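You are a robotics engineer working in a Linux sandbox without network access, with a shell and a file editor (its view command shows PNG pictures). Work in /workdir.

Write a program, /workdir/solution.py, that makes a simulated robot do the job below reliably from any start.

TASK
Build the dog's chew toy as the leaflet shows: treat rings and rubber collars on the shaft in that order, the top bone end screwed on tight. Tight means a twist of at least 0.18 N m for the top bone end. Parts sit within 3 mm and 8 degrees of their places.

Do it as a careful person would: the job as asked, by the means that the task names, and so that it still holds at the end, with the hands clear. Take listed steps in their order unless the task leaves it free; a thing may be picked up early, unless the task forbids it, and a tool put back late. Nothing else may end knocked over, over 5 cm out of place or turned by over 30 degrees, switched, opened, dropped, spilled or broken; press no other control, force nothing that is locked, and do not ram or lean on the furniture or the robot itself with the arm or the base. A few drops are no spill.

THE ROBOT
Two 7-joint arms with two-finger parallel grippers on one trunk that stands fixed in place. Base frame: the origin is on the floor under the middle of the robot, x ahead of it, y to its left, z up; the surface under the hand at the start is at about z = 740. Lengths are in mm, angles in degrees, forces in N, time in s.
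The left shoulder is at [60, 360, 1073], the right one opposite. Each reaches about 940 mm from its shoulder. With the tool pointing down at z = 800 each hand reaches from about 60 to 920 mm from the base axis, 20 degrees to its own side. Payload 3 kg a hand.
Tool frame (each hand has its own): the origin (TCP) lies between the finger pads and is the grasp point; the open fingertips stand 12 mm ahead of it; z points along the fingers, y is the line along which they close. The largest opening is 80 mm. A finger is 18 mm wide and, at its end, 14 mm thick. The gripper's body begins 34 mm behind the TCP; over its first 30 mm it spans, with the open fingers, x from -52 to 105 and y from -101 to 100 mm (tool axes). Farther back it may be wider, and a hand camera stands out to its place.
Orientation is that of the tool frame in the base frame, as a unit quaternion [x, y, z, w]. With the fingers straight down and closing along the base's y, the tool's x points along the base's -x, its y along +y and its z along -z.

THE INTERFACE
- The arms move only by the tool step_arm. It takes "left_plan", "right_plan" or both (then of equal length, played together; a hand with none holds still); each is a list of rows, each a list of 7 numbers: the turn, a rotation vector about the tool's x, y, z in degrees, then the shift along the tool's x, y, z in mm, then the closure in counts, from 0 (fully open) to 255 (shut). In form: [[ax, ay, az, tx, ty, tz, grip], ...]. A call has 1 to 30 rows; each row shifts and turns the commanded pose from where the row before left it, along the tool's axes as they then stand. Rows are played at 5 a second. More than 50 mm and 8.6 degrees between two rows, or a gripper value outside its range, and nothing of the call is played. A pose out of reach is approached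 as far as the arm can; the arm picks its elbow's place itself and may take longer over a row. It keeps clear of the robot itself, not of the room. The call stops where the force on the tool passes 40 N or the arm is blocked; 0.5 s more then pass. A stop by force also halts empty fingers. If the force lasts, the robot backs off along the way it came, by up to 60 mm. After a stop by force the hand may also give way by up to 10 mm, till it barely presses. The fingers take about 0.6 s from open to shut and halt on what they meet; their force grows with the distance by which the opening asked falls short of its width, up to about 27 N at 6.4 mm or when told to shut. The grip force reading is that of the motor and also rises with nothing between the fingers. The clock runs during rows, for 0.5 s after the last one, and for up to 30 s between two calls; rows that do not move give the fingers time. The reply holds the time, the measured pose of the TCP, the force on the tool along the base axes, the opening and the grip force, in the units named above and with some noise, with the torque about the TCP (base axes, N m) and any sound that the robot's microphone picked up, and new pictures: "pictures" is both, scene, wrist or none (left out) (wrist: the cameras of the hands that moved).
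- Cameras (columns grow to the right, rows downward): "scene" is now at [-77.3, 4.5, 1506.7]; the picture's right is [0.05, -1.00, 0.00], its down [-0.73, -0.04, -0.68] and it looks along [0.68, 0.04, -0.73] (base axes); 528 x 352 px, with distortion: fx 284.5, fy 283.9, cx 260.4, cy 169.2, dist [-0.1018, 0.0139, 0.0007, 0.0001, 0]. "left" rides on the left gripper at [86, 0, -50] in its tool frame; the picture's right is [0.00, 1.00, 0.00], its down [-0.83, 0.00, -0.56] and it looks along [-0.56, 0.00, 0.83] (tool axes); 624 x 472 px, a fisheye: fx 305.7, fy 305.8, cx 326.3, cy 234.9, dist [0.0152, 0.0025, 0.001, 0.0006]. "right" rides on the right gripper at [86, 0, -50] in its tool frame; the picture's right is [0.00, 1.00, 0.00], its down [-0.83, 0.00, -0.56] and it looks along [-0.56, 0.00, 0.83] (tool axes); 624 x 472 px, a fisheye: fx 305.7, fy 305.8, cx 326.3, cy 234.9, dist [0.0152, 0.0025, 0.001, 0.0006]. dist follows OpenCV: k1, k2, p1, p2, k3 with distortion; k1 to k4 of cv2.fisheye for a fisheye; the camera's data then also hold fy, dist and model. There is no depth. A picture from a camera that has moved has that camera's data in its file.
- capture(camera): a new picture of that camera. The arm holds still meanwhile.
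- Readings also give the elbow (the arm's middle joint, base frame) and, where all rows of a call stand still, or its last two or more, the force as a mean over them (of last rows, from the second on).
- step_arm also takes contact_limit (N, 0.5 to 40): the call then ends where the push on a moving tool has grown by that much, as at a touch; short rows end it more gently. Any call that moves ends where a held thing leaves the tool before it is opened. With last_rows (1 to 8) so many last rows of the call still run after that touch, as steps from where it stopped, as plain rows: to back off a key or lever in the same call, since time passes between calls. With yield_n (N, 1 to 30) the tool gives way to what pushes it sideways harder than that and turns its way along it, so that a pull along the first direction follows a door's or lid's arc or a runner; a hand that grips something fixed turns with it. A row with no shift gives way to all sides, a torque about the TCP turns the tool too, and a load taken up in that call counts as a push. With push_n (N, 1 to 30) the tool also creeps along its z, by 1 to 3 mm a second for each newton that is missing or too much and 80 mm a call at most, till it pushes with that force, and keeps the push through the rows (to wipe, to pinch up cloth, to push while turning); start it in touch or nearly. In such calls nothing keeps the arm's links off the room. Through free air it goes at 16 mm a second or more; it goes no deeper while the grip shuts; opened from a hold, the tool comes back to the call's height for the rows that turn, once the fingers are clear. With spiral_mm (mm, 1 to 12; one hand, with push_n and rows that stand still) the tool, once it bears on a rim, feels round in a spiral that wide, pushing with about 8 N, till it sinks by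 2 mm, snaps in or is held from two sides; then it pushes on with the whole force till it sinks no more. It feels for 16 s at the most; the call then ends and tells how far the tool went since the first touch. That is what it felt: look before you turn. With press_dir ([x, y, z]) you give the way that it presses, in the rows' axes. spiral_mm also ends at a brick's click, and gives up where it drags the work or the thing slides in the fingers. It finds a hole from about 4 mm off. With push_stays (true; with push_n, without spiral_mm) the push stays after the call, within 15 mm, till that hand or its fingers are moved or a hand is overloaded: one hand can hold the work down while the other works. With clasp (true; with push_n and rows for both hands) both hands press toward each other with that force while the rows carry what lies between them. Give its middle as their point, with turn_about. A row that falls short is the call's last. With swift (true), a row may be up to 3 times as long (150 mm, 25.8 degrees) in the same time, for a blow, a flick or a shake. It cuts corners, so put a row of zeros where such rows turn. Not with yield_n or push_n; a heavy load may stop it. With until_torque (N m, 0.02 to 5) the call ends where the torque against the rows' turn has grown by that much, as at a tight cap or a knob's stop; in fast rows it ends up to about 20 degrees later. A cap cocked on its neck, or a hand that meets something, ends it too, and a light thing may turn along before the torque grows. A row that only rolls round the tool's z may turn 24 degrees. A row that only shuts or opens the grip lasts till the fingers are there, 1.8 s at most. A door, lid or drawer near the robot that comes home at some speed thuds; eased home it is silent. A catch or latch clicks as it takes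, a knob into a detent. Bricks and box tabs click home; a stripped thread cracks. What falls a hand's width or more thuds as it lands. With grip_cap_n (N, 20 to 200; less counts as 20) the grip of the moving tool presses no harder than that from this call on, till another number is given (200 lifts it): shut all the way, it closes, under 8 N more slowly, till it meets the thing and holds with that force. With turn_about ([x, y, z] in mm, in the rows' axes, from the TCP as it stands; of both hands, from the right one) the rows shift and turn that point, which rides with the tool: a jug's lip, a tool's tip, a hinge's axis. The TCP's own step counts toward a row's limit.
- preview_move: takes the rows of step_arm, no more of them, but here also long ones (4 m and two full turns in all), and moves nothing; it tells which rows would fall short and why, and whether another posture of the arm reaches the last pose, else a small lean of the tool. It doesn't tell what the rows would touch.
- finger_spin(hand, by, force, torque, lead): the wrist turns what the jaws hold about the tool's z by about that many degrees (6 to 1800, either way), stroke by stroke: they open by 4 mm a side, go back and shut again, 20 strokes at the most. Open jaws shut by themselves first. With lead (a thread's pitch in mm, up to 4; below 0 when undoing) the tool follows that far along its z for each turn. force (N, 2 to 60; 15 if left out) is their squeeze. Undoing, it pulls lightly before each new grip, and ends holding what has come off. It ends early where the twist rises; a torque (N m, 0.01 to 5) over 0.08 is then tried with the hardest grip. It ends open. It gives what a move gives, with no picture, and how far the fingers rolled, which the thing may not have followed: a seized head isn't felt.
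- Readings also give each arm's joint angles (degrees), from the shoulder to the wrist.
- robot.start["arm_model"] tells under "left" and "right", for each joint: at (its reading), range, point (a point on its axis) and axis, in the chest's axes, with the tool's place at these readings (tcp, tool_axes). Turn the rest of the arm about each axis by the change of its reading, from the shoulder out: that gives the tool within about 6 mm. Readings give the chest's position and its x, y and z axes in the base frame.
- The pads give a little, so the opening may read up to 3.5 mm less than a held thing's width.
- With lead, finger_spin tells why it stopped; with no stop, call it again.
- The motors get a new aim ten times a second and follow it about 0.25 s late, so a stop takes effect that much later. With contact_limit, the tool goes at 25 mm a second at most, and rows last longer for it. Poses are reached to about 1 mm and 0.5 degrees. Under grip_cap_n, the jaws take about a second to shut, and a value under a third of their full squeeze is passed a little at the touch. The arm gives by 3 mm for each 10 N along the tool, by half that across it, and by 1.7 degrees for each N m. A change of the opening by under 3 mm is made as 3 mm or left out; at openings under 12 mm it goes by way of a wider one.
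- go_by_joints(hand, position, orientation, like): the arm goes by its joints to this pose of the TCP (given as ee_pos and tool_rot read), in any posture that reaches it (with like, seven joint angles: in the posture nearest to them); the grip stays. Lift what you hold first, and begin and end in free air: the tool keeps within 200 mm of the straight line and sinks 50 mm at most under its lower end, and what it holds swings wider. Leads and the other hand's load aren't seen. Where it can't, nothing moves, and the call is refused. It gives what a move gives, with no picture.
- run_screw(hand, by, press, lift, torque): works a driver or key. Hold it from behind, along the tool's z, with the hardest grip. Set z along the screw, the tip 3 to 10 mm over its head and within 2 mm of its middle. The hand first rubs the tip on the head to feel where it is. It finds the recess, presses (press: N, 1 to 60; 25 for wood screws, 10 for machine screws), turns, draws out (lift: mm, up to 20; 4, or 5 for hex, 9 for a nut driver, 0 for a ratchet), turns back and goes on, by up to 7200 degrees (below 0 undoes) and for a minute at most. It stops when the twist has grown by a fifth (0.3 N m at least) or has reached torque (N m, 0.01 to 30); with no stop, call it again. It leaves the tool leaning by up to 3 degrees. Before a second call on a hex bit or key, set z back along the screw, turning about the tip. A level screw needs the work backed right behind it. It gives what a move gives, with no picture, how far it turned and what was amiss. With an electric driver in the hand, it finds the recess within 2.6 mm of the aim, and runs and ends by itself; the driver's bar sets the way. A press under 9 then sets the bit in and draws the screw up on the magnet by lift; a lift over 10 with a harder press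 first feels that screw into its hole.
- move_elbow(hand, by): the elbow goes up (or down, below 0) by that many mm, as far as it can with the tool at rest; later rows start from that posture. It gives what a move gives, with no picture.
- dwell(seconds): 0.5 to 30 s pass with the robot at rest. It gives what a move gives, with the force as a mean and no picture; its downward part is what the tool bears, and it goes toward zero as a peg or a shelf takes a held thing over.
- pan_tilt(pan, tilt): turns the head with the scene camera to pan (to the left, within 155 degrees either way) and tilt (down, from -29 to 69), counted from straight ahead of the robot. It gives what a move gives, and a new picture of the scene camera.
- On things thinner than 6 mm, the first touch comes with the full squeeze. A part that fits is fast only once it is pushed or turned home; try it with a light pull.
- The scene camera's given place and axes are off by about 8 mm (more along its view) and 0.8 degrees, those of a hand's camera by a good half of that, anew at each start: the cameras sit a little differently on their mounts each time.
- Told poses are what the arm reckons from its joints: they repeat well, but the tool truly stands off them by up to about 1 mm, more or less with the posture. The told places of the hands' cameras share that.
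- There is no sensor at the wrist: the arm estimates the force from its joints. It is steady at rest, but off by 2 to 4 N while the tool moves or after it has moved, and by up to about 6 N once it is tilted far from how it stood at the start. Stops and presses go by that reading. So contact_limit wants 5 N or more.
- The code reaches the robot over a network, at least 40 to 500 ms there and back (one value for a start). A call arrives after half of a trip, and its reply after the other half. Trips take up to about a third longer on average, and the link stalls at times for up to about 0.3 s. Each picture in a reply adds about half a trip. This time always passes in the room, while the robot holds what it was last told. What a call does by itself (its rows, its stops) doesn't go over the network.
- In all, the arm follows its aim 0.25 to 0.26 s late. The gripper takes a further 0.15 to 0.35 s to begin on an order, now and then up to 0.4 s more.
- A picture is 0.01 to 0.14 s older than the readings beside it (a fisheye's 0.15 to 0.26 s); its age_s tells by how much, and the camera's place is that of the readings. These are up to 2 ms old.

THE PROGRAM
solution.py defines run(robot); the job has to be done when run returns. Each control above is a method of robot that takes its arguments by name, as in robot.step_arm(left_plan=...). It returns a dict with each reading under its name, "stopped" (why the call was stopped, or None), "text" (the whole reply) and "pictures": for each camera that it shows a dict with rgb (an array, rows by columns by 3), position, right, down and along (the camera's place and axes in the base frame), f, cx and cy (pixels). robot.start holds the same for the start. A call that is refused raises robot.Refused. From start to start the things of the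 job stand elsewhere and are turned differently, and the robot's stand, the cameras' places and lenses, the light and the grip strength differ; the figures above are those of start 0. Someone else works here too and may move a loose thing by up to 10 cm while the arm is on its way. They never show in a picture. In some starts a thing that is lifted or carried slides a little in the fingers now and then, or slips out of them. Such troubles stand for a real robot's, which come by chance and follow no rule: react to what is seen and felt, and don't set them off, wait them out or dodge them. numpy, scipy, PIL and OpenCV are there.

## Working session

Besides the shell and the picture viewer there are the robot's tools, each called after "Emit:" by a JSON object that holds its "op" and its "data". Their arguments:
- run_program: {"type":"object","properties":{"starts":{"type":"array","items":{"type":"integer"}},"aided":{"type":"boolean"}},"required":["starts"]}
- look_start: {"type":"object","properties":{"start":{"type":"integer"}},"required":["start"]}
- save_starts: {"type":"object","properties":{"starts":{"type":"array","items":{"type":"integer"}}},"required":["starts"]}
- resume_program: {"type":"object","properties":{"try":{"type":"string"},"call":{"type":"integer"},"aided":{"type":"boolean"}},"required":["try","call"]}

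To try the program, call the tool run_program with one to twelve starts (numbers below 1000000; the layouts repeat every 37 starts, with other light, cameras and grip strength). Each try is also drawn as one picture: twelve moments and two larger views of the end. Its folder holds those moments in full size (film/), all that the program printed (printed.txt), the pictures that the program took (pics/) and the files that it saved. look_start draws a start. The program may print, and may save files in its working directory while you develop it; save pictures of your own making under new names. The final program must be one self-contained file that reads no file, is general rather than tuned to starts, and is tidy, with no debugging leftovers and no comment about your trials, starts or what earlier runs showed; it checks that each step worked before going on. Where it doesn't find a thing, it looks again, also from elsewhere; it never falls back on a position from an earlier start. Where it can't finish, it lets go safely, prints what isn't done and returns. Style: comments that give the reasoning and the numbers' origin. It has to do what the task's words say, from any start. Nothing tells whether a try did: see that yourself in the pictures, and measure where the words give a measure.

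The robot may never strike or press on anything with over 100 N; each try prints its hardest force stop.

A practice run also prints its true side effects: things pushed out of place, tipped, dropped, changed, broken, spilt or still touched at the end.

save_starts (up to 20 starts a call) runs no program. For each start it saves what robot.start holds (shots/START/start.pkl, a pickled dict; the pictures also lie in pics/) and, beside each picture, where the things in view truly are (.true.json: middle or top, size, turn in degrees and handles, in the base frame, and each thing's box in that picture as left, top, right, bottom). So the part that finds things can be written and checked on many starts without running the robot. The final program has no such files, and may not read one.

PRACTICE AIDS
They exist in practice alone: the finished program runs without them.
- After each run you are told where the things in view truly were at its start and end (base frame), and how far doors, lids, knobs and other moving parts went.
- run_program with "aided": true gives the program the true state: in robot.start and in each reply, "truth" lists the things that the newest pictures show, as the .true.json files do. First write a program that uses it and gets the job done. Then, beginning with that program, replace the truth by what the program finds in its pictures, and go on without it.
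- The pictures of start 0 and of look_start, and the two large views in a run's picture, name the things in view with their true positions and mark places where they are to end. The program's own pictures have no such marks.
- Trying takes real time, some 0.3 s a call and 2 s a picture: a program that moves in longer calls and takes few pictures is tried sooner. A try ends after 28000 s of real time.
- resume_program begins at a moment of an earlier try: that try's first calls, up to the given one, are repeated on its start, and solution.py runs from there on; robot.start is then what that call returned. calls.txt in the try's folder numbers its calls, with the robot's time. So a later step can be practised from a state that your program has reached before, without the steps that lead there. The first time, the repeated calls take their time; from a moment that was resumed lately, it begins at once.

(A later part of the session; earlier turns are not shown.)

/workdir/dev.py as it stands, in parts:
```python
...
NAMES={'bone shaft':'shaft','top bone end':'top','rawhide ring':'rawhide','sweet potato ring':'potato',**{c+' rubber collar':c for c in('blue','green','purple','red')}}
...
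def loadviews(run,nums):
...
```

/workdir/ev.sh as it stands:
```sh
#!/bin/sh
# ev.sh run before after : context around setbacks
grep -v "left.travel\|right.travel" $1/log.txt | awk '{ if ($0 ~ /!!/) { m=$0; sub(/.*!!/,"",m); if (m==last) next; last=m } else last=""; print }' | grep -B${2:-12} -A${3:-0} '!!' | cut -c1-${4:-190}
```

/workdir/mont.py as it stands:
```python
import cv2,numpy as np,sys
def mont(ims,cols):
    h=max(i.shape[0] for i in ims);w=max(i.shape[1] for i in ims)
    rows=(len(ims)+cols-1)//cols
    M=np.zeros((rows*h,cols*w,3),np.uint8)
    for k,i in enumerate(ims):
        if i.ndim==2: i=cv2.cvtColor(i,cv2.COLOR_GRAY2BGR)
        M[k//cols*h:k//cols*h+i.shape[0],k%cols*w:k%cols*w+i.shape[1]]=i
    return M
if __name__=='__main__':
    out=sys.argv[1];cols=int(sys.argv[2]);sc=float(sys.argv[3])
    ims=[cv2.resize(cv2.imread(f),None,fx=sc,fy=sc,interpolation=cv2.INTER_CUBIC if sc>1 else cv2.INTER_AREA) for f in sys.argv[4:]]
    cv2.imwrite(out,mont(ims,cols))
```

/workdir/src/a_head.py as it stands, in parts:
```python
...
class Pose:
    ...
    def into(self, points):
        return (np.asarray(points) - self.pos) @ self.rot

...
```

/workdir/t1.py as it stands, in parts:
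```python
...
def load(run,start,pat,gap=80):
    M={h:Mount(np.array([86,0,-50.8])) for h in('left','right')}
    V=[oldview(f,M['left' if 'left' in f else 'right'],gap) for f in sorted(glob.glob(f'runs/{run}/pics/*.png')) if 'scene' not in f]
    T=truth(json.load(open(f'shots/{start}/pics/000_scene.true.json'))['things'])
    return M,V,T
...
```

Emit:
{"op": "run_program", "data": {"starts": [4,5,6,7,8,9,10,11,12,13], "aided": true}}

```text
start 4: the program ran to its end; ended at 782 s after 455 calls; force stops 0; side effects: none; picture: runs/019_start4/film.png
truly, at the start (base frame, mm): bone shaft middle [637.0, 114.0, 819.0], turned 4.0 degrees; rawhide ring middle [655.0, -161.0, 756.0], turned 73.0 degrees; blue rubber collar middle [532.0, -99.0, 759.0], turned 26.0 degrees; sweet potato ring middle [646.0, 13.0, 756.0], turned -83.0 degrees; green rubber collar middle [535.0, -6.0, 759.0], turned -143.0 degrees; sweet potato ring middle [590.0, -232.0, 756.0], turned 0.0 degrees; purple rubber collar middle [592.0, 280.0, 759.0], turned -14.0 degrees; rawhide ring middle [796.0, 187.0, 756.0], turned 122.0 degrees; red rubber collar middle [722.0, -79.0, 759.0], turned 177.0 degrees; top bone end middle [741.0, 82.0, 765.0], turned -126.0 degrees; chew toy parts board middle [689.0, 50.0, 746.0], turned -92.0 degrees
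truly, at the end (base frame, mm): bone shaft middle [636.0, 114.0, 819.0], turned 3.0 degrees; rawhide ring middle [636.0, 115.0, 854.0], turned 127.0 degrees; blue rubber collar middle [636.0, 115.0, 794.0], turned 61.0 degrees; sweet potato ring middle [636.0, 115.0, 806.0], turned -118.0 degrees; green rubber collar middle [636.0, 115.0, 818.0], turned 179.0 degrees; sweet potato ring middle [636.0, 115.0, 830.0], turned 64.0 degrees; purple rubber collar middle [637.0, 115.0, 842.0], turned -82.0 degrees; rawhide ring middle [636.0, 115.0, 782.0], turned 64.0 degrees; red rubber collar middle [637.0, 115.0, 866.0], turned -130.0 degrees; top bone end middle [636.0, 114.0, 887.0], turned -167.0 degrees
the rawhide ring is on the shaft
the blue collar is on the shaft
the sweet potato ring is no longer between the fingers
the sweet potato ring is on the shaft
the green collar is on the shaft
the sweet potato ring is on the shaft
the purple collar is on the shaft
the rawhide ring is on the shaft
the red collar is on the shaft
the top was turned with up to 0.79 N m
done: the chew toy is built and its top is tight

start 5: the program ran to its end; ended at 892 s after 483 calls; force stops 0; side effects: none; picture: runs/019_start5/film.png
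truly, at the start (base frame, mm): bone shaft middle [638.0, -49.0, 819.0], turned -90.0 degrees; rawhide ring middle [692.0, -162.0, 756.0], turned 91.0 degrees; blue rubber collar middle [593.0, 41.0, 759.0], turned -79.0 degrees; sweet potato ring middle [758.0, 148.0, 756.0], turned 71.0 degrees; green rubber collar middle [539.0, -107.0, 759.0], turned -162.0 degrees; sweet potato ring middle [626.0, -218.0, 756.0], turned 88.0 degrees; purple rubber collar middle [592.0, 180.0, 759.0], turned -140.0 degrees; rawhide ring middle [701.0, -32.0, 756.0], turned -89.0 degrees; red rubber collar middle [795.0, -103.0, 759.0], turned -75.0 degrees; top bone end middle [789.0, -230.0, 765.0], turned -162.0 degrees; chew toy parts board middle [688.0, -49.0, 746.0], turned -90.0 degrees
truly, at the end (base frame, mm): bone shaft middle [639.0, -50.0, 819.0], turned -90.0 degrees; rawhide ring middle [640.0, -50.0, 854.0], turned 109.0 degrees; blue rubber collar middle [639.0, -51.0, 794.0], turned -65.0 degrees; sweet potato ring middle [639.0, -50.0, 830.0], turned 69.0 degrees; green rubber collar middle [639.0, -50.0, 818.0], turned 174.0 degrees; sweet potato ring middle [639.0, -50.0, 806.0], turned 128.0 degrees; purple rubber collar middle [639.0, -50.0, 842.0], turned -141.0 degrees; rawhide ring middle [638.0, -50.0, 782.0], turned -84.0 degrees; red rubber collar middle [639.0, -50.0, 866.0], turned -89.0 degrees; top bone end middle [639.0, -50.0, 887.0], turned -91.0 degrees
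the rawhide ring is on the shaft
the fingers missed the blue collar
the blue collar is on the shaft
the sweet potato ring is not where it was
the sweet potato ring is on the shaft
the green collar is on the shaft
the sweet potato ring is on the shaft
the purple collar is on the shaft
the rawhide ring is on the shaft
the red collar is on the shaft
the top was turned with up to 0.58 N m
done: the chew toy is built and its top is tight

start 6: the program ran to its end; ended at 844 s after 530 calls; force stops 0; side effects: none; picture: runs/019_start6/film.png
truly, at the start (base frame, mm): bone shaft middle [700.0, 252.0, 819.0], turned 98.0 degrees; rawhide ring middle [821.0, -196.0, 756.0], turned -93.0 degrees; blue rubber collar middle [569.0, 244.0, 759.0], turned -90.0 degrees; sweet potato ring middle [769.0, 73.0, 756.0], turned -91.0 degrees; green rubber collar middle [614.0, -276.0, 759.0], turned -103.0 degrees; sweet potato ring middle [547.0, -149.0, 756.0], turned -117.0 degrees; purple rubber collar middle [528.0, 181.0, 759.0], turned 177.0 degrees; rawhide ring middle [698.0, 117.0, 756.0], turned -94.0 degrees; red rubber collar middle [829.0, -90.0, 759.0], turned 176.0 degrees; top bone end middle [647.0, -20.0, 765.0], turned 72.0 degrees; chew toy parts board middle [691.0, -40.0, 746.0], turned -88.0 degrees
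truly, at the end (base frame, mm): bone shaft middle [698.0, 251.0, 819.0], turned -83.0 degrees; rawhide ring middle [698.0, 251.0, 854.0], turned 91.0 degrees; blue rubber collar middle [698.0, 251.0, 794.0], turned 94.0 degrees; sweet potato ring middle [698.0, 251.0, 806.0], turned 95.0 degrees; green rubber collar middle [698.0, 251.0, 818.0], turned 136.0 degrees; sweet potato ring middle [698.0, 251.0, 830.0], turned 96.0 degrees; purple rubber collar middle [698.0, 251.0, 842.0], turned -1.0 degrees; rawhide ring middle [698.0, 251.0, 782.0], turned 95.0 degrees; red rubber collar middle [698.0, 251.0, 866.0], turned 29.0 degrees; top bone end middle [698.0, 251.0, 887.0], turned -77.0 degrees
truly, parts that move: brown carton front top flap turns from 90 (shut) to 0 (open) degrees: 0 at the start, 0 to 0 on the way, 0 at the end; brown carton left top flap turns from 90 (shut) to 0 (open) degrees: 0 at the start, 0 to 0 on the way, 0 at the end; brown carton back top flap turns from 90 (shut) to 0 (open) degrees: 0 at the start, 0 to 0 on the way, 0 at the end
the rawhide ring is on the shaft
the blue collar is on the shaft
the sweet potato ring is on the shaft
the green collar is on the shaft
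the sweet potato ring is on the shaft
the purple collar is on the shaft
the rawhide ring is on the shaft
the red collar is on the shaft
the top was turned with up to 0.83 N m
done: the chew toy is built and its top is tight

start 7: the program ran to its end; ended at 1617 s after 681 calls; force stops 0; side effects: none; picture: runs/019_start7/film.png
truly, at the start (base frame, mm): bone shaft middle [631.0, -6.0, 819.0], turned 87.0 degrees; rawhide ring middle [745.0, -221.0, 756.0], turned 128.0 degrees; blue rubber collar middle [530.0, -116.0, 759.0], turned 152.0 degrees; sweet potato ring middle [799.0, 9.0, 756.0], turned 6.0 degrees; green rubber collar middle [592.0, -235.0, 759.0], turned 96.0 degrees; sweet potato ring middle [528.0, 101.0, 756.0], turned -79.0 degrees; purple rubber collar middle [630.0, 205.0, 759.0], turned -61.0 degrees; rawhide ring middle [796.0, 85.0, 756.0], turned -172.0 degrees; red rubber collar middle [832.0, -84.0, 759.0], turned -147.0 degrees; top bone end middle [654.0, 84.0, 765.0], turned -178.0 degrees; chew toy parts board middle [681.0, -85.0, 746.0], turned -91.0 degrees
truly, at the end (base frame, mm): bone shaft middle [621.0, -1.0, 819.0], turned -107.0 degrees; rawhide ring middle [621.0, -1.0, 854.0], turned -73.0 degrees; blue rubber collar middle [621.0, -1.0, 794.0], turned -61.0 degrees; sweet potato ring middle [621.0, -1.0, 830.0], turned 177.0 degrees; green rubber collar middle [621.0, -1.0, 818.0], turned -101.0 degrees; sweet potato ring middle [621.0, -1.0, 806.0], turned 92.0 degrees; purple rubber collar middle [621.0, -1.0, 842.0], turned 93.0 degrees; rawhide ring middle [620.0, -1.0, 782.0], turned 2.0 degrees; red rubber collar middle [621.0, -1.0, 866.0], turned 9.0 degrees; top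 bone end middle [621.0, -1.0, 887.0], turned -108.0 degrees
truly, parts that move: brown carton back top flap turns from 90 (shut) to 0 (open) degrees: 0 at the start, 0 to 0 on the way, 0 at the end; brown carton right top flap turns from 90 (shut) to 0 (open) degrees: -0 at the start, -0 to -0 on the way, -0 at the end
the rawhide ring is on the shaft
the blue collar is on the shaft
the sweet potato ring is on the shaft
the green collar is on the shaft
the sweet potato ring is on the shaft
the purple collar is on the shaft
the rawhide ring is on the shaft
the red collar is on the shaft
the top was turned with up to 0.71 N m
the top is not where it was
the shaft is not to be seen standing on its board
the shaft is not to be seen standing on its board
the shaft is not to be seen standing on its board
the shaft is not to be seen standing on its board
the shaft is not to be seen standing on its board
not done: stand the toy upright

start 8: the program ran to its end; ended at 728 s after 352 calls; force stops 0; side effects: none; picture: runs/019_start8/film.png
truly, at the start (base frame, mm): bone shaft middle [684.0, -36.0, 819.0], turned -92.0 degrees; rawhide ring middle [857.0, -118.0, 756.0], turned -78.0 degrees; blue rubber collar middle [657.0, 259.0, 759.0], turned 125.0 degrees; sweet potato ring middle [795.0, 168.0, 756.0], turned -20.0 degrees; green rubber collar middle [662.0, -284.0, 759.0], turned 169.0 degrees; sweet potato ring middle [611.0, 3.0, 756.0], turned -28.0 degrees; purple rubber collar middle [578.0, -132.0, 759.0], turned -90.0 degrees; rawhide ring middle [820.0, -197.0, 756.0], turned 52.0 degrees; red rubber collar middle [847.0, -27.0, 759.0], turned 169.0 degrees; top bone end middle [739.0, -170.0, 765.0], turned -110.0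 degrees; chew toy parts board middle [734.0, -38.0, 746.0], turned -92.0 degrees
truly, at the end (base frame, mm): bone shaft middle [684.0, -36.0, 819.0], turned -92.0 degrees; rawhide ring middle [573.0, -382.0, 744.0], turned 21.0 degrees; blue rubber collar middle [684.0, -36.0, 794.0], turned 114.0 degrees; sweet potato ring middle [684.0, -36.0, 830.0], turned -40.0 degrees; green rubber collar middle [683.0, -36.0, 818.0], turned 175.0 degrees; sweet potato ring middle [683.0, -36.0, 806.0], turned -20.0 degrees; purple rubber collar middle [683.0, -36.0, 842.0], turned -92.0 degrees; rawhide ring middle [684.0, -36.0, 782.0], turned 64.0 degrees; red rubber collar middle [847.0, -27.0, 759.0], turned 169.0 degrees; top bone end middle [739.0, -170.0, 765.0], turned -110.0 degrees
the rawhide ring is on the shaft
the blue collar is no longer between the fingers
the blue collar is on the shaft
the sweet potato ring is on the shaft
the green collar is on the shaft
the sweet potato ring is no longer between the fingers
the sweet potato ring is on the shaft
the purple collar is on the shaft
the rawhide ring does not sit right in the hand
the rawhide ring is no longer between the fingers
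the rawhide ring is not where it was
the rawhide ring is not where it was
the rawhide ring is not where it was
the rawhide ring is not where it was
not done: put the rawhide ring on, put the red collar on, screw the top bone end on tight

start 9: the program ran to its end; ended at 860 s after 529 calls; force stops 0; side effects: none; picture: runs/019_start9/film.png
truly, at the start (base frame, mm): bone shaft middle [687.0, -77.0, 819.0], turned -93.0 degrees; rawhide ring middle [863.0, -211.0, 756.0], turned 158.0 degrees; blue rubber collar middle [602.0, 22.0, 759.0], turned 78.0 degrees; sweet potato ring middle [741.0, 88.0, 756.0], turned -27.0 degrees; green rubber collar middle [630.0, -314.0, 759.0], turned -35.0 degrees; sweet potato ring middle [624.0, -117.0, 756.0], turned -7.0 degrees; purple rubber collar middle [590.0, 85.0, 759.0], turned -8.0 degrees; rawhide ring middle [850.0, -14.0, 756.0], turned -93.0 degrees; red rubber collar middle [695.0, -170.0, 759.0], turned -177.0 degrees; top bone end middle [747.0, -72.0, 765.0], turned -93.0 degrees; chew toy parts board middle [737.0, -79.0, 746.0], turned -93.0 degrees
truly, at the end (base frame, mm): bone shaft middle [688.0, -77.0, 819.0], turned 86.0 degrees; rawhide ring middle [688.0, -77.0, 854.0], turned -24.0 degrees; blue rubber collar middle [688.0, -77.0, 794.0], turned -93.0 degrees; sweet potato ring middle [688.0, -77.0, 806.0], turned 126.0 degrees; green rubber collar middle [688.0, -77.0, 818.0], turned 136.0 degrees; sweet potato ring middle [688.0, -77.0, 830.0], turned 163.0 degrees; purple rubber collar middle [688.0, -77.0, 842.0], turned 179.0 degrees; rawhide ring middle [688.0, -77.0, 782.0], turned -172.0 degrees; red rubber collar middle [688.0, -77.0, 866.0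], turned -7.0 degrees; top bone end middle [688.0, -77.0, 887.0], turned 96.0 degrees
the right arm falls short of its goal
the right arm falls short of its goal
the rawhide ring is on the shaft
the blue collar is on the shaft
the sweet potato ring is on the shaft
the green collar is on the shaft
the sweet potato ring is on the shaft
the purple collar is on the shaft
the rawhide ring is on the shaft
the red collar is on the shaft
the top was turned with up to 0.86 N m
done: the chew toy is built and its top is tight

start 10: the program ran to its end; ended at 1453 s after 681 calls; force stops 0; side effects: none; picture: runs/019_start10/film.png
truly, at the start (base frame, mm): bone shaft middle [657.0, -260.0, 819.0], turned -49.0 degrees; rawhide ring middle [769.0, -193.0, 756.0], turned 44.0 degrees; blue rubber collar middle [512.0, 162.0, 757.0], turned 159.0 degrees; sweet potato ring middle [759.0, 199.0, 756.0], turned -50.0 degrees; green rubber collar middle [578.0, -250.0, 759.0], turned 88.0 degrees; sweet potato ring middle [526.0, -35.0, 756.0], turned 32.0 degrees; purple rubber collar middle [557.0, 253.0, 759.0], turned 75.0 degrees; rawhide ring middle [651.0, -2.0, 756.0], turned -77.0 degrees; red rubber collar middle [730.0, -31.0, 759.0], turned 161.0 degrees; top bone end middle [814.0, -1.0, 765.0], turned -69.0 degrees; chew toy parts board middle [677.0, 20.0, 746.0], turned -91.0 degrees
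truly, at the end (base frame, mm): bone shaft middle [607.0, -60.0, 819.0], turned -161.0 degrees; rawhide ring middle [607.0, -60.0, 782.0], turned -59.0 degrees; blue rubber collar middle [607.0, -61.0, 794.0], turned 74.0 degrees; sweet potato ring middle [607.0, -60.0, 830.0], turned 163.0 degrees; green rubber collar middle [607.0, -60.0, 818.0], turned -43.0 degrees; sweet potato ring middle [607.0, -60.0, 806.0], turned -91.0 degrees; purple rubber collar middle [607.0, -60.0, 842.0], turned -101.0 degrees; rawhide ring middle [607.0, -61.0, 854.0], turned 161.0 degrees; red rubber collar middle [607.0, -61.0, 866.0], turned 39.0 degrees; top bone end middle [607.0, -60.0, 887.0], turned 41.0 degrees
the rawhide ring is on the shaft
the blue collar is on the shaft
the sweet potato ring is on the shaft
the green collar is on the shaft
the sweet potato ring is on the shaft
the purple collar is no longer between the fingers
the purple collar is on the shaft
the rawhide ring is on the shaft
the red collar is on the shaft
the toy does not hang where it should
the shaft is not to be seen standing on its board
the shaft is not to be seen standing on its board
the shaft is not to be seen standing on its board
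the shaft is not to be seen standing on its board
the shaft is not to be seen standing on its board
not done: screw the top bone end on tight

start 11: the program ran to its end; ended at 802 s after 491 calls; force stops 0; side effects: none; picture: runs/019_start11/film.png
truly, at the start (base frame, mm): bone shaft middle [631.0, 60.0, 819.0], turned -90.0 degrees; rawhide ring middle [746.0, -157.0, 756.0], turned -115.0 degrees; blue rubber collar middle [559.0, 333.0, 759.0], turned -156.0 degrees; sweet potato ring middle [693.0, 157.0, 756.0], turned -13.0 degrees; green rubber collar middle [513.0, -127.0, 757.0], turned -156.0 degrees; sweet potato ring middle [575.0, -229.0, 756.0], turned -6.0 degrees; purple rubber collar middle [513.0, 81.0, 756.0], turned 17.0 degrees; rawhide ring middle [788.0, 140.0, 756.0], turned -58.0 degrees; red rubber collar middle [792.0, -72.0, 759.0], turned 123.0 degrees; top bone end middle [809.0, 47.0, 765.0], turned -30.0 degrees; chew toy parts board middle [681.0, 59.0, 746.0], turned -90.0 degrees; chew toy leaflet middle [975.0, -80.0, 873.0], turned -90.0 degrees
truly, at the end (base frame, mm): bone shaft middle [632.0, 60.0, 819.0], turned 90.0 degrees; rawhide ring middle [631.0, 61.0, 854.0], turned 55.0 degrees; blue rubber collar middle [632.0, 61.0, 794.0], turned 1.0 degrees; sweet potato ring middle [632.0, 61.0, 806.0], turned 147.0 degrees; green rubber collar middle [632.0, 61.0, 818.0], turned 35.0 degrees; sweet potato ring middle [631.0, 61.0, 830.0], turned 177.0 degrees; purple rubber collar middle [631.0, 60.0, 842.0], turned -26.0 degrees; rawhide ring middle [631.0, 60.0, 782.0], turned 135.0 degrees; red rubber collar middle [631.0, 61.0, 866.0], turned -68.0 degrees; top bone end middle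 [632.0, 60.0, 887.0], turned 97.0 degrees
solution.py:223: RuntimeWarning: divide by zero encountered in divide
  a, b = (low - 2 - eye) / ray, (high + 2 - eye) / ray
the rawhide ring is on the shaft
the blue collar is on the shaft
the sweet potato ring is on the shaft
the green collar is on the shaft
the sweet potato ring is on the shaft
the purple collar is on the shaft
the rawhide ring is on the shaft
the red collar is on the shaft
the top bone end is no longer between the fingers
the top was turned with up to 0.81 N m
done: the chew toy is built and its top is tight

start 12: the program ran to its end; ended at 908 s after 527 calls; force stops 0; side effects: none; picture: runs/019_start12/film.png
truly, at the start (base frame, mm): bone shaft middle [638.0, 186.0, 819.0], turned -136.0 degrees; rawhide ring middle [742.0, -192.0, 756.0], turned 38.0 degrees; blue rubber collar middle [625.0, 279.0, 759.0], turned -71.0 degrees; sweet potato ring middle [792.0, 101.0, 756.0], turned -88.0 degrees; green rubber collar middle [528.0, -151.0, 759.0], turned 121.0 degrees; sweet potato ring middle [563.0, 91.0, 756.0], turned -125.0 degrees; purple rubber collar middle [566.0, 11.0, 759.0], turned 131.0 degrees; rawhide ring middle [762.0, 200.0, 756.0], turned -20.0 degrees; red rubber collar middle [651.0, -187.0, 759.0], turned 38.0 degrees; top bone end middle [816.0, -43.0, 765.0], turned 108.0 degrees; chew toy parts board middle [684.0, 8.0, 746.0], turned -90.0 degrees
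truly, at the end (base frame, mm): bone shaft middle [638.0, 185.0, 819.0], turned 43.0 degrees; rawhide ring middle [638.0, 185.0, 854.0], turned -127.0 degrees; blue rubber collar middle [638.0, 185.0, 794.0], turned 89.0 degrees; sweet potato ring middle [638.0, 185.0, 830.0], turned 78.0 degrees; green rubber collar middle [638.0, 185.0, 818.0], turned -59.0 degrees; sweet potato ring middle [639.0, 185.0, 806.0], turned 101.0 degrees; purple rubber collar middle [638.0, 185.0, 842.0], turned -52.0 degrees; rawhide ring middle [638.0, 186.0, 782.0], turned 138.0 degrees; red rubber collar middle [638.0, 185.0, 866.0], turned -139.0 degrees; top bone end middle [638.0, 185.0, 887.0], turned -134.0 degrees
truly, parts that move: brown carton front top flap turns from 90 (shut) to 0 (open) degrees: 0 at the start, 0 to 0 on the way, 0 at the end; brown carton left top flap turns from 90 (shut) to 0 (open) degrees: 0 at the start, 0 to 0 on the way, 0 at the end
the rawhide ring is on the shaft
the blue collar is on the shaft
the sweet potato ring is on the shaft
the green collar is not where it was
the green collar is not where it was
the green collar is on the shaft
the sweet potato ring is on the shaft
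the purple collar is on the shaft
the rawhide ring is on the shaft
the red collar is on the shaft
the top was turned with up to 0.74 N m
done: the chew toy is built and its top is tight

start 13: the program ran to its end; ended at 1493 s after 648 calls; force stops 0; side effects: none; picture: runs/019_start13/film.png
truly, at the start (base frame, mm): bone shaft middle [828.0, -402.0, 819.0], turned -103.0 degrees; rawhide ring middle [871.0, -194.0, 756.0], turned -56.0 degrees; blue rubber collar middle [630.0, -40.0, 759.0], turned -176.0 degrees; sweet potato ring middle [736.0, 36.0, 756.0], turned -90.0 degrees; green rubber collar middle [660.0, -324.0, 759.0], turned -85.0 degrees; sweet potato ring middle [563.0, -232.0, 755.0], turned 33.0 degrees; purple rubber collar middle [609.0, 96.0, 759.0], turned 141.0 degrees; rawhide ring middle [789.0, -146.0, 756.0], turned 147.0 degrees; red rubber collar middle [775.0, -268.0, 759.0], turned -115.0 degrees; top bone end middle [828.0, -31.0, 765.0], turned 32.0 degrees
truly, at the end (base frame, mm): bone shaft middle [668.0, 0.0, 819.0], turned 88.0 degrees; rawhide ring middle [668.0, 0.0, 782.0], turned -159.0 degrees; blue rubber collar middle [668.0, 0.0, 794.0], turned 58.0 degrees; sweet potato ring middle [668.0, 0.0, 830.0], turned 145.0 degrees; green rubber collar middle [668.0, 0.0, 818.0], turned 172.0 degrees; sweet potato ring middle [668.0, 0.0, 806.0], turned -83.0 degrees; purple rubber collar middle [668.0, 1.0, 842.0], turned 2.0 degrees; rawhide ring middle [668.0, 1.0, 854.0], turned 28.0 degrees; red rubber collar middle [668.0, 0.0, 866.0], turned 146.0 degrees; top bone end middle [668.0, 0.0, 887.0], turned -84.0 degrees
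the rawhide ring is on the shaft
the blue collar is on the shaft
the sweet potato ring is on the shaft
the green collar is on the shaft
the sweet potato ring is on the shaft
the purple collar is on the shaft
the rawhide ring is on the shaft
the red collar is on the shaft
the top was turned with up to 0.90 N m
the top is not where it was
the shaft is not to be seen standing on its board
the shaft is not to be seen standing on its board
the shaft is not to be seen standing on its board
the shaft is not to be seen standing on its board
the shaft is not to be seen standing on its board
not done: stand the toy upright
```

```bash
cd /workdir; for d in runs/019*; do echo $d $(ls -l --time-style=full-iso $d/v001.png $d/log.txt | awk '{print substr($7,1,8)}') $(tail -1 $d/log.txt); done
```

```text
runs/019_start10 22:04:38 21:20:01 1453.2 c681 END cpu 264.147164049 MB 197
runs/019_start11 21:55:28 21:19:37 802.0 c491 END cpu 35.762340683 MB 196
runs/019_start12 21:55:50 21:19:41 907.8 c527 END cpu 42.71948196 MB 196
runs/019_start13 22:08:59 21:19:42 1493.3 c648 END cpu 244.458877863 MB 197
runs/019_start4 21:54:31 21:20:03 781.9 c455 END cpu 35.916239527 MB 194
runs/019_start5 21:54:52 21:20:24 891.5 c483 END cpu 42.890590169 MB 195
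runs/019_start6 22:00:04 21:20:24 844.1 c530 END cpu 29.11395056 MB 194
runs/019_start7 22:10:06 21:19:42 1616.4 c681 END cpu 246.182306995 MB 197
runs/019_start8 21:36:01 21:20:05 727.4 c352 END cpu 60.146153777 MB 195
runs/019_start9 21:56:07 21:20:06 860.0 c529 END cpu 38.025175005 MB 194
```

```bash
cd /workdir; for s in 7 13 10; do echo "=== $s"; grep -v "\.travel" runs/019_start$s/log.txt | awk '/ tighten /{f=1} f' | grep -v "twist 3" | awk '/!!/{print; exit} {print}' | awk '!/-> +\[.*q7/ || /True|False/' | tail -22 | cut -c1-200; done
```

```text
=== 7
 815.8 c428    tighten left
 815.8 c428      carry_toy left [619.4   0.  752. ] y-90.0 t0.0 122.00
 836.3 c437      fit [shaft@[617.5  -0.2 813.7] y86.5 t0.7] [v59, v60] [0.86]
 838.8 c438      right.feel_to [615.7 -28.3 826.5] y86.5 t60.5 step=5 limit=7
 841.5 c439        -> False [615.9 -28.1 826.6] y86.4 t60.6 F[1.6, -3.8, 3.3] M[-0.27, 0.27, 0.37] gap62.1 gf0.0 q7 -139.4 w11 
 841.5 c439      right.set_fingers 0
 864.4 c456      withdraw right
 864.4 c456        right.set_fingers 62
 870.7 c459    put_back left
 879.1 c462      left.set_down 874.00
 879.1 c462        left.feel_to [619.   -0.3 891.7] y-121.6 t0.3 step=1.20 limit=5
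 881.1 c463          -> False [619.1  -0.2 893.4] y-121.6 t0.3 F[0.2, 1.2, 0.5] M[-0.28, -0.03, 0.28] gap32.7 gf18.4 q7 -73.6 w-44 
 881.1 c463        left.set_fingers 50.00
 884.9 c465      see_toy left
 884.9 c466        fit [top@[619.8  -0.7 874. ] y-112.0 t0.4] [v61] [0.45]
 884.9 c466        !! the top is not where it was
=== 13
 724.7 c396    tighten right
 724.7 c396      carry_toy right [666.5   0.  752. ] y-90.0 t0.0 122.00
 750.3 c407      fit [shaft@[668.5   1.1 813.7] y-90.3 t1.6] [v56, v57] [0.89]
 752.4 c408      left.feel_to [668.3  29.  826.9] y-90.3 t59.6 step=5 limit=7
 755.0 c409        -> False [669.2  28.8 826.9] y-90.0 t59.5 F[-0.1, -1.2, 0.7] M[0.31, 0.11, -0.21] gap61.9 gf0.1 q7 -137.7 w-16 
 755.0 c409      left.set_fingers 0
 768.7 c420      withdraw left
 768.7 c420        left.set_fingers 62
 772.6 c422    put_back right
 780.7 c425      right.set_down 874.00
 780.7 c425        right.feel_to [666.3   0.1 891.6] y82.3 t0.5 step=1.20 limit=5
 780.7 c426          STOP stopped in row 7 (right hand): the force on the tool changed by as much as was asked; the commanded pose now lies on the row's line, as far along as the tool got
 783.0 c426          -> True [666.3  -0.2 893.8] y82.3 t0.5 F[-1.9, 1.5, -2.0] M[-0.06, -0.19, 0.11] gap32.4 gf31.3 q7 -45.9 w7 
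 783.0 c426        right.set_fingers 50.00
 786.7 c428      see_toy right
 786.7 c429        fit [top@[666.4  -0.9 874.5] y91.4 t0.6] [v58] [0.46]
 786.7 c429        !! the top is not where it was
=== 10
 749.6 c453    tighten right
 749.6 c453      carry_toy right [617.4   0.  752. ] y90.0 t0.0 122.00
 766.4 c461      fit [shaft@[618.3   0.7 810. ] y-93.5 t4.9] [v66, v67] [0.33]
 766.4 c461      !! the toy does not hang where it should
```

```bash
cd /workdir; for d in runs/019*; do echo $d $(grep -A1 "twist 3$" $d/log.txt | grep -- "->" | sed 's/.*M\[[^,]*,[^,]*, \([^]]*\)\] gap\([0-9.]*\) gf\([0-9.]*\).*/\1/' | tr '\n' ' ') gf $(grep -A1 "twist 3$" $d/log.txt | grep -- "->" | head -1| sed 's/.*gf//;s/ .*//'); grep "see_toy" -A6 $d/log.txt | grep " rel " | sed 's/.*shaft@\[[^]]*\] y\([-0-9.]*\).*top@\[ *[-0-9.]* *[-0-9.]* *\([0-9.]*\) *\].*rel /\1,\2,r/' | tr '\n' ' '; echo; done
```

```text
runs/019_start10 gf
130.9,881.9,r-36  129.9,880.5,r-35  128.9,879.2,r-34  128.5,877.8,r-34  126.2,876.8,r-32  125.0,875.6,r-31  125.4,874.8,r19  124.2,873.8,r70  45.7,873.8,r21  
runs/019_start11 0.2 0.19 0.3 0.22 0.03 0.11 0.31 0.51 0.56 0.52 0.51 0.1 0.35 0.49 0.46 0.81 gf 28.6
87.2,882.5,r60  85.9,881.7,r61  81.4,880.3,r65  80.1,879.,r67  75.4,877.9,r71  71.9,876.4,r75  68.4,875.4,r78  67.0,874.3,r-50  45.6,873.9,r21  -111.0,875.8,r5  -111.1,873.8,r8  -90.5,873.5,r7  
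runs/019_start12 0.38 0.36 0.38 0.39 0.29 0.33 0.29 0.59 0.74 0.7 gf 29.8
33.4,881.4,r-56  32.8,880.5,r-55  31.2,878.8,r-54  29.9,877.4,r-53  29.1,876.6,r-52  27.2,875.2,r-50  25.9,874.4,r2  24.2,873.6,r53  -67.0,873.4,r16  -91.5,874.1,r1  -92.3,873.2,r2  -136.1,873.1,r2  
runs/019_start13 0.36 0.47 0.49 0.58 0.28 0.3 0.43 0.42 0.67 0.9 gf 31.0
75.4,882.7,r7  74.3,881.4,r8  72.8,880.,r9  69.8,879.,r12  66.3,877.9,r16  61.7,876.6,r20  58.4,875.3,r24  56.8,874.8,r75  -20.3,874.1,r22  
runs/019_start4 0.23 0.28 0.39 0.28 0.26 0.29 0.24 0.54 0.79 0.64 gf 28.1
-0.0,882.5,r-28  -3.9,880.7,r-24  -6.4,879.7,r-22  -8.0,878.5,r-20  -8.7,877.3,r-20  -10.0,876.1,r-18  -13.1,875.1,r35  -13.5,874.3,r85  -79.0,874.,r21  -93.8,873.8,r9  -94.1,874.1,r9  3.3,873.7,r10  
runs/019_start5 0.12 0.19 0.24 0.25 0.22 0.09 0.08 0.22 0.35 0.42 0.44 0.53 0.58 0.57 0.57 0.48 gf 28.0
86.1,882.,r27  84.9,881.,r28  84.4,879.5,r29  83.6,878.2,r29  83.4,876.9,r29  83.7,875.7,r29  85.0,874.8,r77  84.5,873.6,r-52  64.5,873.2,r18  75.8,873.3,r-2  75.9,873.,r-2  90.6,873.1,r-2  
runs/019_start6 0.28 0.08 0.12 0.2 0.15 0.19 0.28 0.36 0.33 0.57 0.58 0.47 0.44 0.38 0.59 0.83 gf 32.0
95.1,882.7,r71  93.1,881.3,r73  87.6,879.8,r78  86.6,878.7,r79  85.7,877.7,r80  84.7,876.1,r81  83.7,875.3,r-48  83.5,874.8,r2  82.6,873.7,r53  -14.1,873.6,r21  -107.7,874.3,r4  -108.2,873.8,r5  -82.8,873.7,r5  
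runs/019_start7 0.33 0.44 0.41 0.38 0.38 0.3 0.46 0.63 0.69 0.63 0.7 0.62 0.63 0.6 0.48 0.71 gf 20.1
82.5,882.7,r60  72.6,881.6,r70  68.5,880.2,r73  66.9,879.2,r75  62.4,877.8,r79  59.0,876.5,r82  56.6,875.5,r-46  55.6,874.8,r5  51.2,873.8,r60  -34.2,873.7,r16  
runs/019_start8 gf

runs/019_start9 0.26 0.34 0.47 0.5 0.3 0.31 0.6 0.48 0.76 0.86 gf 45.4
85.4,882.,r31  83.6,880.8,r33  83.0,879.9,r33  81.6,878.4,r35  81.4,877.1,r35  80.5,875.7,r35  79.0,874.8,r87  77.7,873.7,r-42  64.3,873.2,r22  -63.8,873.6,r21  -93.5,873.6,r8  -93.8,872.6,r9  -92.8,873.3,r8  
```

```bash
cd /workdir; ./ev.sh runs/019_start8 6 0 170 | head -62; grep -B7 -m1 "falls short" runs/019_start9/log.txt | cut -c1-170; grep -A3 "confirm green" runs/019_start12/log.txt | head -14 | cut -c1-170; grep -B12 -m1 "missed" runs/019_start5/log.txt | cut -c1-170;  grep -B6 -m1 "no longer" runs/019_start11/log.txt | cut -c1-170
```

```text
 161.3 c75       ->  [658.1 259.4 765.5] y-10.1 t0.3 F[-1.5, 0.3, 0.5] M[-0.06, -0.15, 0.03] gap39.6 gf2.9 q7 3.9 w44 
 161.3 c75     -> left  
 161.3 c75   thread left
 161.3 c75     aim left [683.1 -36.5 946. ] y-22.5 t0.0 0
 161.3 c76         STOP stopped in row 7 (left hand): the held thing left the tool; the commanded pose is now the measured one
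 161.3 c76         TEXT heard: thud
 163.3 c76         !! the blue collar is no longer between the fingers
--
 360.1 c183      ->  [796.5 167.1 766. ] y-10.0 t0.0 F[1.2, -0.6, 1.7] M[0.11, 0.23, -0.13] gap48.2 gf22.4 q7 13.1 w50 
 360.1 c183    -> left  
 360.1 c183  thread left
 360.1 c183    aim left [682.8 -36.5 946. ] y-22.5 t0.0 0
 360.1 c184        STOP stopped in row 7 (left hand): the held thing left the tool; the commanded pose is now the measured one
 360.1 c184        TEXT heard: thud
 362.4 c184        !! the sweet potato ring is no longer between the fingers
--
 508.1 c263    -> right  
 508.1 c263  thread right
 508.1 c263    aim right [683.  -36.5 946. ] y17.4 t0.0 0
 515.6 c267      confirm_hold right v51
 515.6 c267        fit [rawhide@[682.7 -36.4 932. ] y7.1 t2.3] [v51] [0.07]
 515.6 c267        fit [rawhide@[695.9 -32.3 920.7] y7.2 t2.8] [v51] [0.36]
 515.6 c267        !! the rawhide ring does not sit right in the hand
 515.6 c267  stand_back
 515.6 c267  look_around
 515.6 c267    survey 0
 534.7 c275        STOP stopped in row 10 (right hand): the held thing left the tool; the commanded pose is now the measured one
 534.7 c275        TEXT heard: thud
 538.0 c275        !! the rawhide ring is no longer between the fingers
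--
                    top@[ 739.1 -171.   752. ] y69.7 t0.0 err[ 0.1 -1.  -0. ] yaw-0.3 cpu5
 568.8 c288  fetch rawhide
 568.8 c288    approach right rawhide@[ 572.5 -377.1  745.4] y-3.1 t9.5 grip(c0 gap64.0 [ 0.   0.  13.5] y50.0 t0.0)
 582.4 c293      confirm rawhide@[ 572.5 -377.1  745.4] y-3.1 t9.5 v61 [15]
 582.4 c293        fit [rawhide@[ 573.2 -377.4  745.7] y-2.7 t10.7] [v61] [0.15]
 582.4 c293        fit [rawhide@[ 572.4 -381.   743.1] y-1.5 t9.7] [v61] [0.27]
 582.4 c293        !! the rawhide ring is not where it was
--
                    top@[ 739.1 -170.9  752. ] y69.5 t0.0 err[ 0.1 -0.9 -0. ] yaw-0.5 cpu5
 616.6 c307  fetch rawhide
 616.6 c307    approach right rawhide@[ 572.8 -377.   745.2] y-2.4 t8.5 grip(c0 gap64.0 [ 0.   0.  13.5] y50.0 t0.0)
 629.8 c312      confirm rawhide@[ 572.8 -377.   745.2] y-2.4 t8.5 v68 [15]
 629.8 c312        fit [rawhide@[ 573.  -377.6  745.2] y-2.3 t9.4] [v68] [0.15]
 629.8 c312        fit [rawhide@[ 572.8 -380.6  743.6] y-0.7 t8.6] [v68] [0.3]
 629.8 c312        !! the rawhide ring is not where it was
--
                    top@[ 739.2 -170.9  752. ] y69.6 t0.0 err[ 0.2 -0.9 -0. ] yaw-0.4 cpu5
 662.6 c326  fetch rawhide
 662.6 c326    approach right rawhide@[ 572.9 -377.   745.1] y-2.2 t8.9 grip(c0 gap64.0 [ 0.   0.  13.5] y50.0 t0.0)
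 676.0 c331      confirm rawhide@[ 572.9 -377.   745.1] y-2.2 t8.9 v75 [15]
 676.0 c331        fit [rawhide@[ 572.8 -377.7  745. ] y-1.9 t9.0] [v75] [0.18]
 676.0 c331        fit [rawhide@[ 572.5 -380.1  743.8] y-0.8 t8.5] [v75] [0.2]
 676.0 c331        !! the rawhide ring is not where it was
--
                    top@[ 739.2 -170.9  752. ] y69.6 t0.0 err[ 0.2 -0.9 -0. ] yaw-0.4 cpu5
 709.2 c345  fetch rawhide
 709.2 c345    approach right rawhide@[ 572.5 -376.6  745.7] y-2.0 t8.6 grip(c0 gap64.0 [ 0.   0.  13.5] y50.0 t0.0)
 722.5 c350      confirm rawhide@[ 572.5 -376.6  745.7] y-2.0 t8.6 v82 [15]
 722.5 c350        fit [rawhide@[ 573.3 -377.7  745.7] y-1.8 t9.6] [v82] [0.2]
 722.5 c350        fit [rawhide@[ 572.9 -379.4  744.3] y-0.6 t8.4] [v82] [0.32]
 722.5 c350        !! the rawhide ring is not where it was
  90.0 c40       right.sink_to [850.5 -14.5 768.5] y-150.0 t34.0
  94.1 c44         ->  [851.1 -14.6 768.4] y-149.9 t33.9 F[-0.1, 1.1, -0.7] M[0.1, 0.09, 0.18] gap63.6 gf0.1 q7 -182.9 w142 
  94.1 c44       right.set_fingers 0.00
  96.3 c45         ->  [851.1 -14.6 768.5] y-149.9 t33.9 F[-0.2, 1.0, -0.7] M[0.13, 0.08, 0.18] gap48.6 gf45.0 q7 -182.9 w142 
  96.3 c45       ->  [851.1 -14.6 768.5] y-149.9 t33.9 F[-0.2, 1.0, -0.7] M[0.13, 0.08, 0.18] gap48.6 gf45.0 q7 -182.9 w142 
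  96.3 c45     set_aside right
  96.3 c45       right.travel [ 778.9 -149.5  793.5] y-73.7 t33.9
 108.6 c54         !! the right arm falls short of its goal
 158.9 c94       confirm green@[ 527.6 -150.7  752. ] y-0.0 t0.0 v19 [12]
 158.9 c94         fit [green@[ 527.6 -150.2  752. ] y0.0 t0.0] [v19] [0.65]
 158.9 c94         -> 0.52 green@[ 527.6 -150.2  752. ] y0.0 t0.0 err[-0.4  0.8  0.5] 
 160.4 c96       confirm green@[ 527.6 -150.2  752. ] y0.0 t0.0 v20 [12]
 160.4 c96         fit [green@[ 527.8 -150.5  752. ] y0.0 t0.0] [v20] [0.54]
 160.4 c96         fit [green@[ 527.8 -150.5  752. ] y0.0 t0.0] [v20] [0.54]
 160.4 c96         !! the green collar is not where it was
--
 204.7 c115      confirm green@[ 527.9 -150.7  752. ] y-0.0 t0.0 v27 [12]
 204.7 c115        fit [green@[ 528.  -150.1  752. ] y0.0 t0.0] [v27] [0.66]
 204.7 c115        -> 0.57 green@[ 528.  -150.1  752. ] y0.0 t0.0 err[0.  0.9 0.5] 
 206.2 c117      confirm green@[ 528.  -150.1  752. ] y0.0 t0.0 v28 [12]
 206.2 c117        fit [green@[ 528.  -150.3  752. ] y0.0 t0.0] [v28] [0.52]
 206.2 c117        fit [green@[ 528.  -150.3  752. ] y0.0 t0.0] [v28] [0.5]
 107.2 c52       left.set_fingers 45.00
 109.3 c53         ->  [594.3  39.5 765.3] y-29.9 t0.1 F[-1.1, -2.3, 2.1] M[0.31, -0.06, -0.16] gap45.4 gf0.0 q7 13.9 w46 
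 109.3 c53       left.set_fingers 39.00
 109.3 c54         STOP stopped in row 5 (left hand): the held thing left the tool; the commanded pose is now the measured one
 111.5 c54         ->  [594.3  39.5 765.3] y-29.9 t0.1 F[-1.1, -2.6, 2.0] M[0.33, -0.05, -0.16] gap37.4 gf22.1 q7 13.9 w46 
 111.5 c54       left.set_fingers 45.00
 113.5 c55         ->  [594.3  39.5 765.3] y-29.9 t0.1 F[-1.1, -2.5, 2.2] M[0.34, -0.07, -0.15] gap45.4 gf0.0 q7 13.9 w46 
 113.5 c55       left.set_fingers 39.00
 113.5 c56         STOP stopped in row 5 (left hand): the held thing left the tool; the commanded pose is now the measured one
 115.6 c56         ->  [594.3  39.4 765.4] y-29.9 t0.0 F[-1.0, -2.7, 2.2] M[0.36, -0.03, -0.14] gap38.6 gf0.3 q7 13.9 w46 
 115.6 c56       left.set_fingers 58.00
 117.8 c57         ->  [594.3  39.3 765.4] y-30.0 t0.0 F[-1.0, -2.4, 2.3] M[0.33, -0.05, -0.15] gap57.8 gf0.1 q7 13.9 w46 
 117.8 c57       !! the fingers missed the blue collar
 413.8 c277      -> left  
 413.8 c277    start_thread left 0
 413.8 c277      aim left [ 631.    60.3 1010.9] y-59.2 t0.0 0
 413.8 c277        left.travel [ 631.    60.3 1010.9] y-59.2 t0.0
 413.8 c278          STOP stopped in row 9 (left hand): the held thing left the tool; the commanded pose is now the measured one
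 413.8 c278          TEXT heard: thud
 416.0 c278          !! the top bone end is no longer between the fingers
```

```bash
cd /workdir; grep -A22 " tighten " runs/019_start10/log.txt | cut -c1-190; python3 - <<'EOF'
from dev import *
V=loadviews('runs/019_start10',[65,66,67])
for v in V: print([(t['name'],t['centre'],t['yaw'],t['tilt']) for t in v.truth if 'bone' in t['name']], v.tool.pos, v.tool.yaw)
EOF
python3 mont.py v/a.png 3 0.7 runs/019_start10/v065.png runs/019_start10/v066.png runs/019_start10/v067.png
```

```text
 749.6 c453    tighten right
 749.6 c453      carry_toy right [617.4   0.  752. ] y90.0 t0.0 122.00
 758.8 c456      left.travel [617.4  88.6 861. ] y-90.0 t60.0
 766.4 c461      fit [shaft@[618.3   0.7 810. ] y-93.5 t4.9] [v66, v67] [0.33]
 766.4 c461      !! the toy does not hang where it should
 766.4 c461    !! the toy does not hang where it should
 766.4 c461  stand_back
 766.4 c461    withdraw left
 766.4 c461      left.set_fingers 62
 768.5 c462        ->  [617.   89.1 860.6] y-90.0 t60.0 F[-0.6, 1.9, 5.6] M[0.34, 0.02, -0.05] gap61.6 gf0.1 q7 -141.1 w-19 
 770.1 c463    right.set_down 874.00
 770.1 c463      right.feel_to [617.2   0.1 896.9] y110.2 t0.3
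 770.1 c464        STOP stopped in row 16 (right hand): the force on the tool changed by as much as was asked; the commanded pose now lies on the row's line, as far along as the tool got
 773.9 c464        -> True [617.6   0.3 900.5] y110.2 t0.3 F[-1.0, -1.1, -4.6] M[0.05, -0.01, 0.2] gap33.4 gf26.4 q7 -76.3 w32 
 773.9 c464      right.set_fingers 50.00
 775.7 c465        ->  [617.6   0.3 900.4] y110.2 t0.3 F[-1.7, -1.0, -2.4] M[-0.05, -0.12, 0.14] gap50.6 gf0.0 q7 -76.3 w32 
 777.1 c466      ->  [617.2   0.2 945.7] y110.2 t0.3 F[0.8, -1.8, -1.4] M[0.1, 0.13, 0.1] gap50.6 gf0.1 q7 -76.3 w32 
 777.1 c466  look_around
 777.1 c466    survey 0
 777.1 c466      left.travel [ 420.  500. 1030.] y-0.0 t0.0
 782.9 c468      right.travel [ 690. -110. 1005.] y-60.0 t0.0
 788.1 c470      right.travel [ 680. -270. 1005.] y90.0 t0.0
 792.9 c472      right.travel [ 600. -200. 1005.] y-0.0 t8.0
[('bone shaft', [655.0, -261.0, 819.0], -135.0, 0), ('top bone end', [655.0, -261.0, 887.0], 66.0, 0)] [ 654.9 -260.2  932.7] 64.16851666982433
[('bone shaft', [632.0, -35.0, 882.0], -94.0, 27), ('top bone end', [620.0, -7.0, 943.0], 110.0, 27)] [616.9  89.1 860.6] -90.02967220849327
[('bone shaft', [632.0, -35.0, 883.0], -94.0, 27), ('top bone end', [620.0, -7.0, 943.0], 110.0, 27)] [617.3  -0.2 953. ] 110.2047181388478
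```

View /workdir/v/a.png

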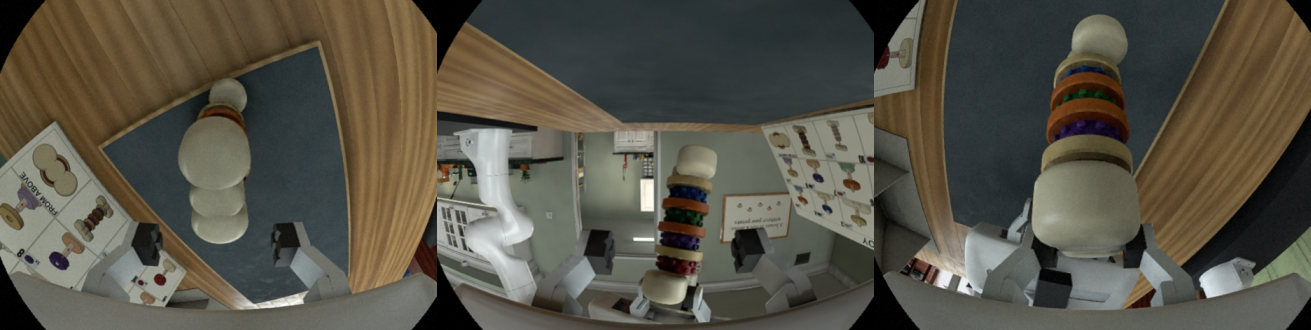

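```bash
cd /workdir; cat > drops.py <<'EOF'
import sys,re
from dev import *
for run in sys.argv[1:]:
    L=open(run+'/log.txt').read().split('\n'); last=None
    for i,l in enumerate(L):
        m=re.search(r' take \w+ (\w+)@\[([^]]*)\]',l)
        if m: last=(m[1],np.array(m[2].split(),float))
        if 'left the tool' in l and 'set_fingers' not in L[i-1]:
            vs=[int(x) for q in L[:i] for x in re.findall(r'\bv(\d+)',q)]; n=max(vs)
            T={}
            for k in range(n+1,n+7):
                try: d=pickle.load(open(f'{run}/v{k:03d}.pkl','rb'))
                except: break
                for t in d['truth'] or []:
                    if NAMES.get(t['name'])==last[0]: T[tuple(np.round(np.array(t['centre'])/8))]=(t['centre'],t['tilt'])
            print(run,l[:12],re.search('row \d+',l)[0],last,list(T.values()))
EOF
python3 drops.py runs/018_start3 runs/019* 2>/dev/null; python3 - <<'EOF'
from dev import *
V=loadviews('runs/019_start8',[51,61,56,57,58,59,60,55])
v=V[0]
for t in v.truth:
    if t['name']=='rawhide ring' and t['centre'][2]>900: print(t, v.tool.into(t['centre']))
V12=loadviews('runs/019_start12',[20])
mont('v/a.png',3,0.7,[]) if 0 else None
ims=[cv2.imread(f'runs/019_start8/v{n:03d}.png') for n in (51,61)]+[cv2.imread('runs/019_start12/v020.png')]
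cv2.imwrite('v/a.png',np.hstack(ims))
EOF
```

```text
runs/018_start3  335.3 c174  row 3 ('potato', array([527.2,  71.1, 752. ])) [([635.0, 30.0, 806.0], 0), ([533.0, 106.0, 756.0], 180)]
runs/019_start10  287.3 c181  row 6 ('purple', array([557.5, 254.2, 752. ])) [([573.0, 168.0, 759.0], 0)]
runs/019_start11  413.8 c278  row 9 ('top', array([768.1, 128.5, 752. ])) [([768.0, 130.0, 765.0], 0)]
runs/019_start4  145.7 c80   row 9 ('potato', array([646.6,  11.7, 752. ])) [([645.0, 14.0, 756.0], 0), ([590.0, -232.0, 756.0], 0)]
runs/019_start8  161.3 c76   row 7 ('blue', array([657.7, 259.2, 752. ])) [([658.0, 260.0, 759.0], 0)]
runs/019_start8  360.1 c184  row 7 ('potato', array([796.7, 167.5, 752. ])) [([796.0, 166.0, 756.0], 0), ([683.0, -37.0, 806.0], 0)]
runs/019_start8  534.7 c275  row 10 ('rawhide', array([ 810.3, -291.2,  752. ])) [([691.0, -110.0, 992.0], 0), ([684.0, -36.0, 782.0], 0), ([680.0, -269.0, 992.0], 0), ([602.0, -199.0, 991.0], 8), ([573.0, -382.0, 744.0], 0)]
{'name': 'rawhide ring', 'centre': [683.0, -36.0, 932.0], 'size': [50.0, 50.0, 9.0], 'yaw': -57.0, 'tilt': 0, 'foot_top_z': [928.0, 937.0]} [-0.19  0.21 13.4 ]
```

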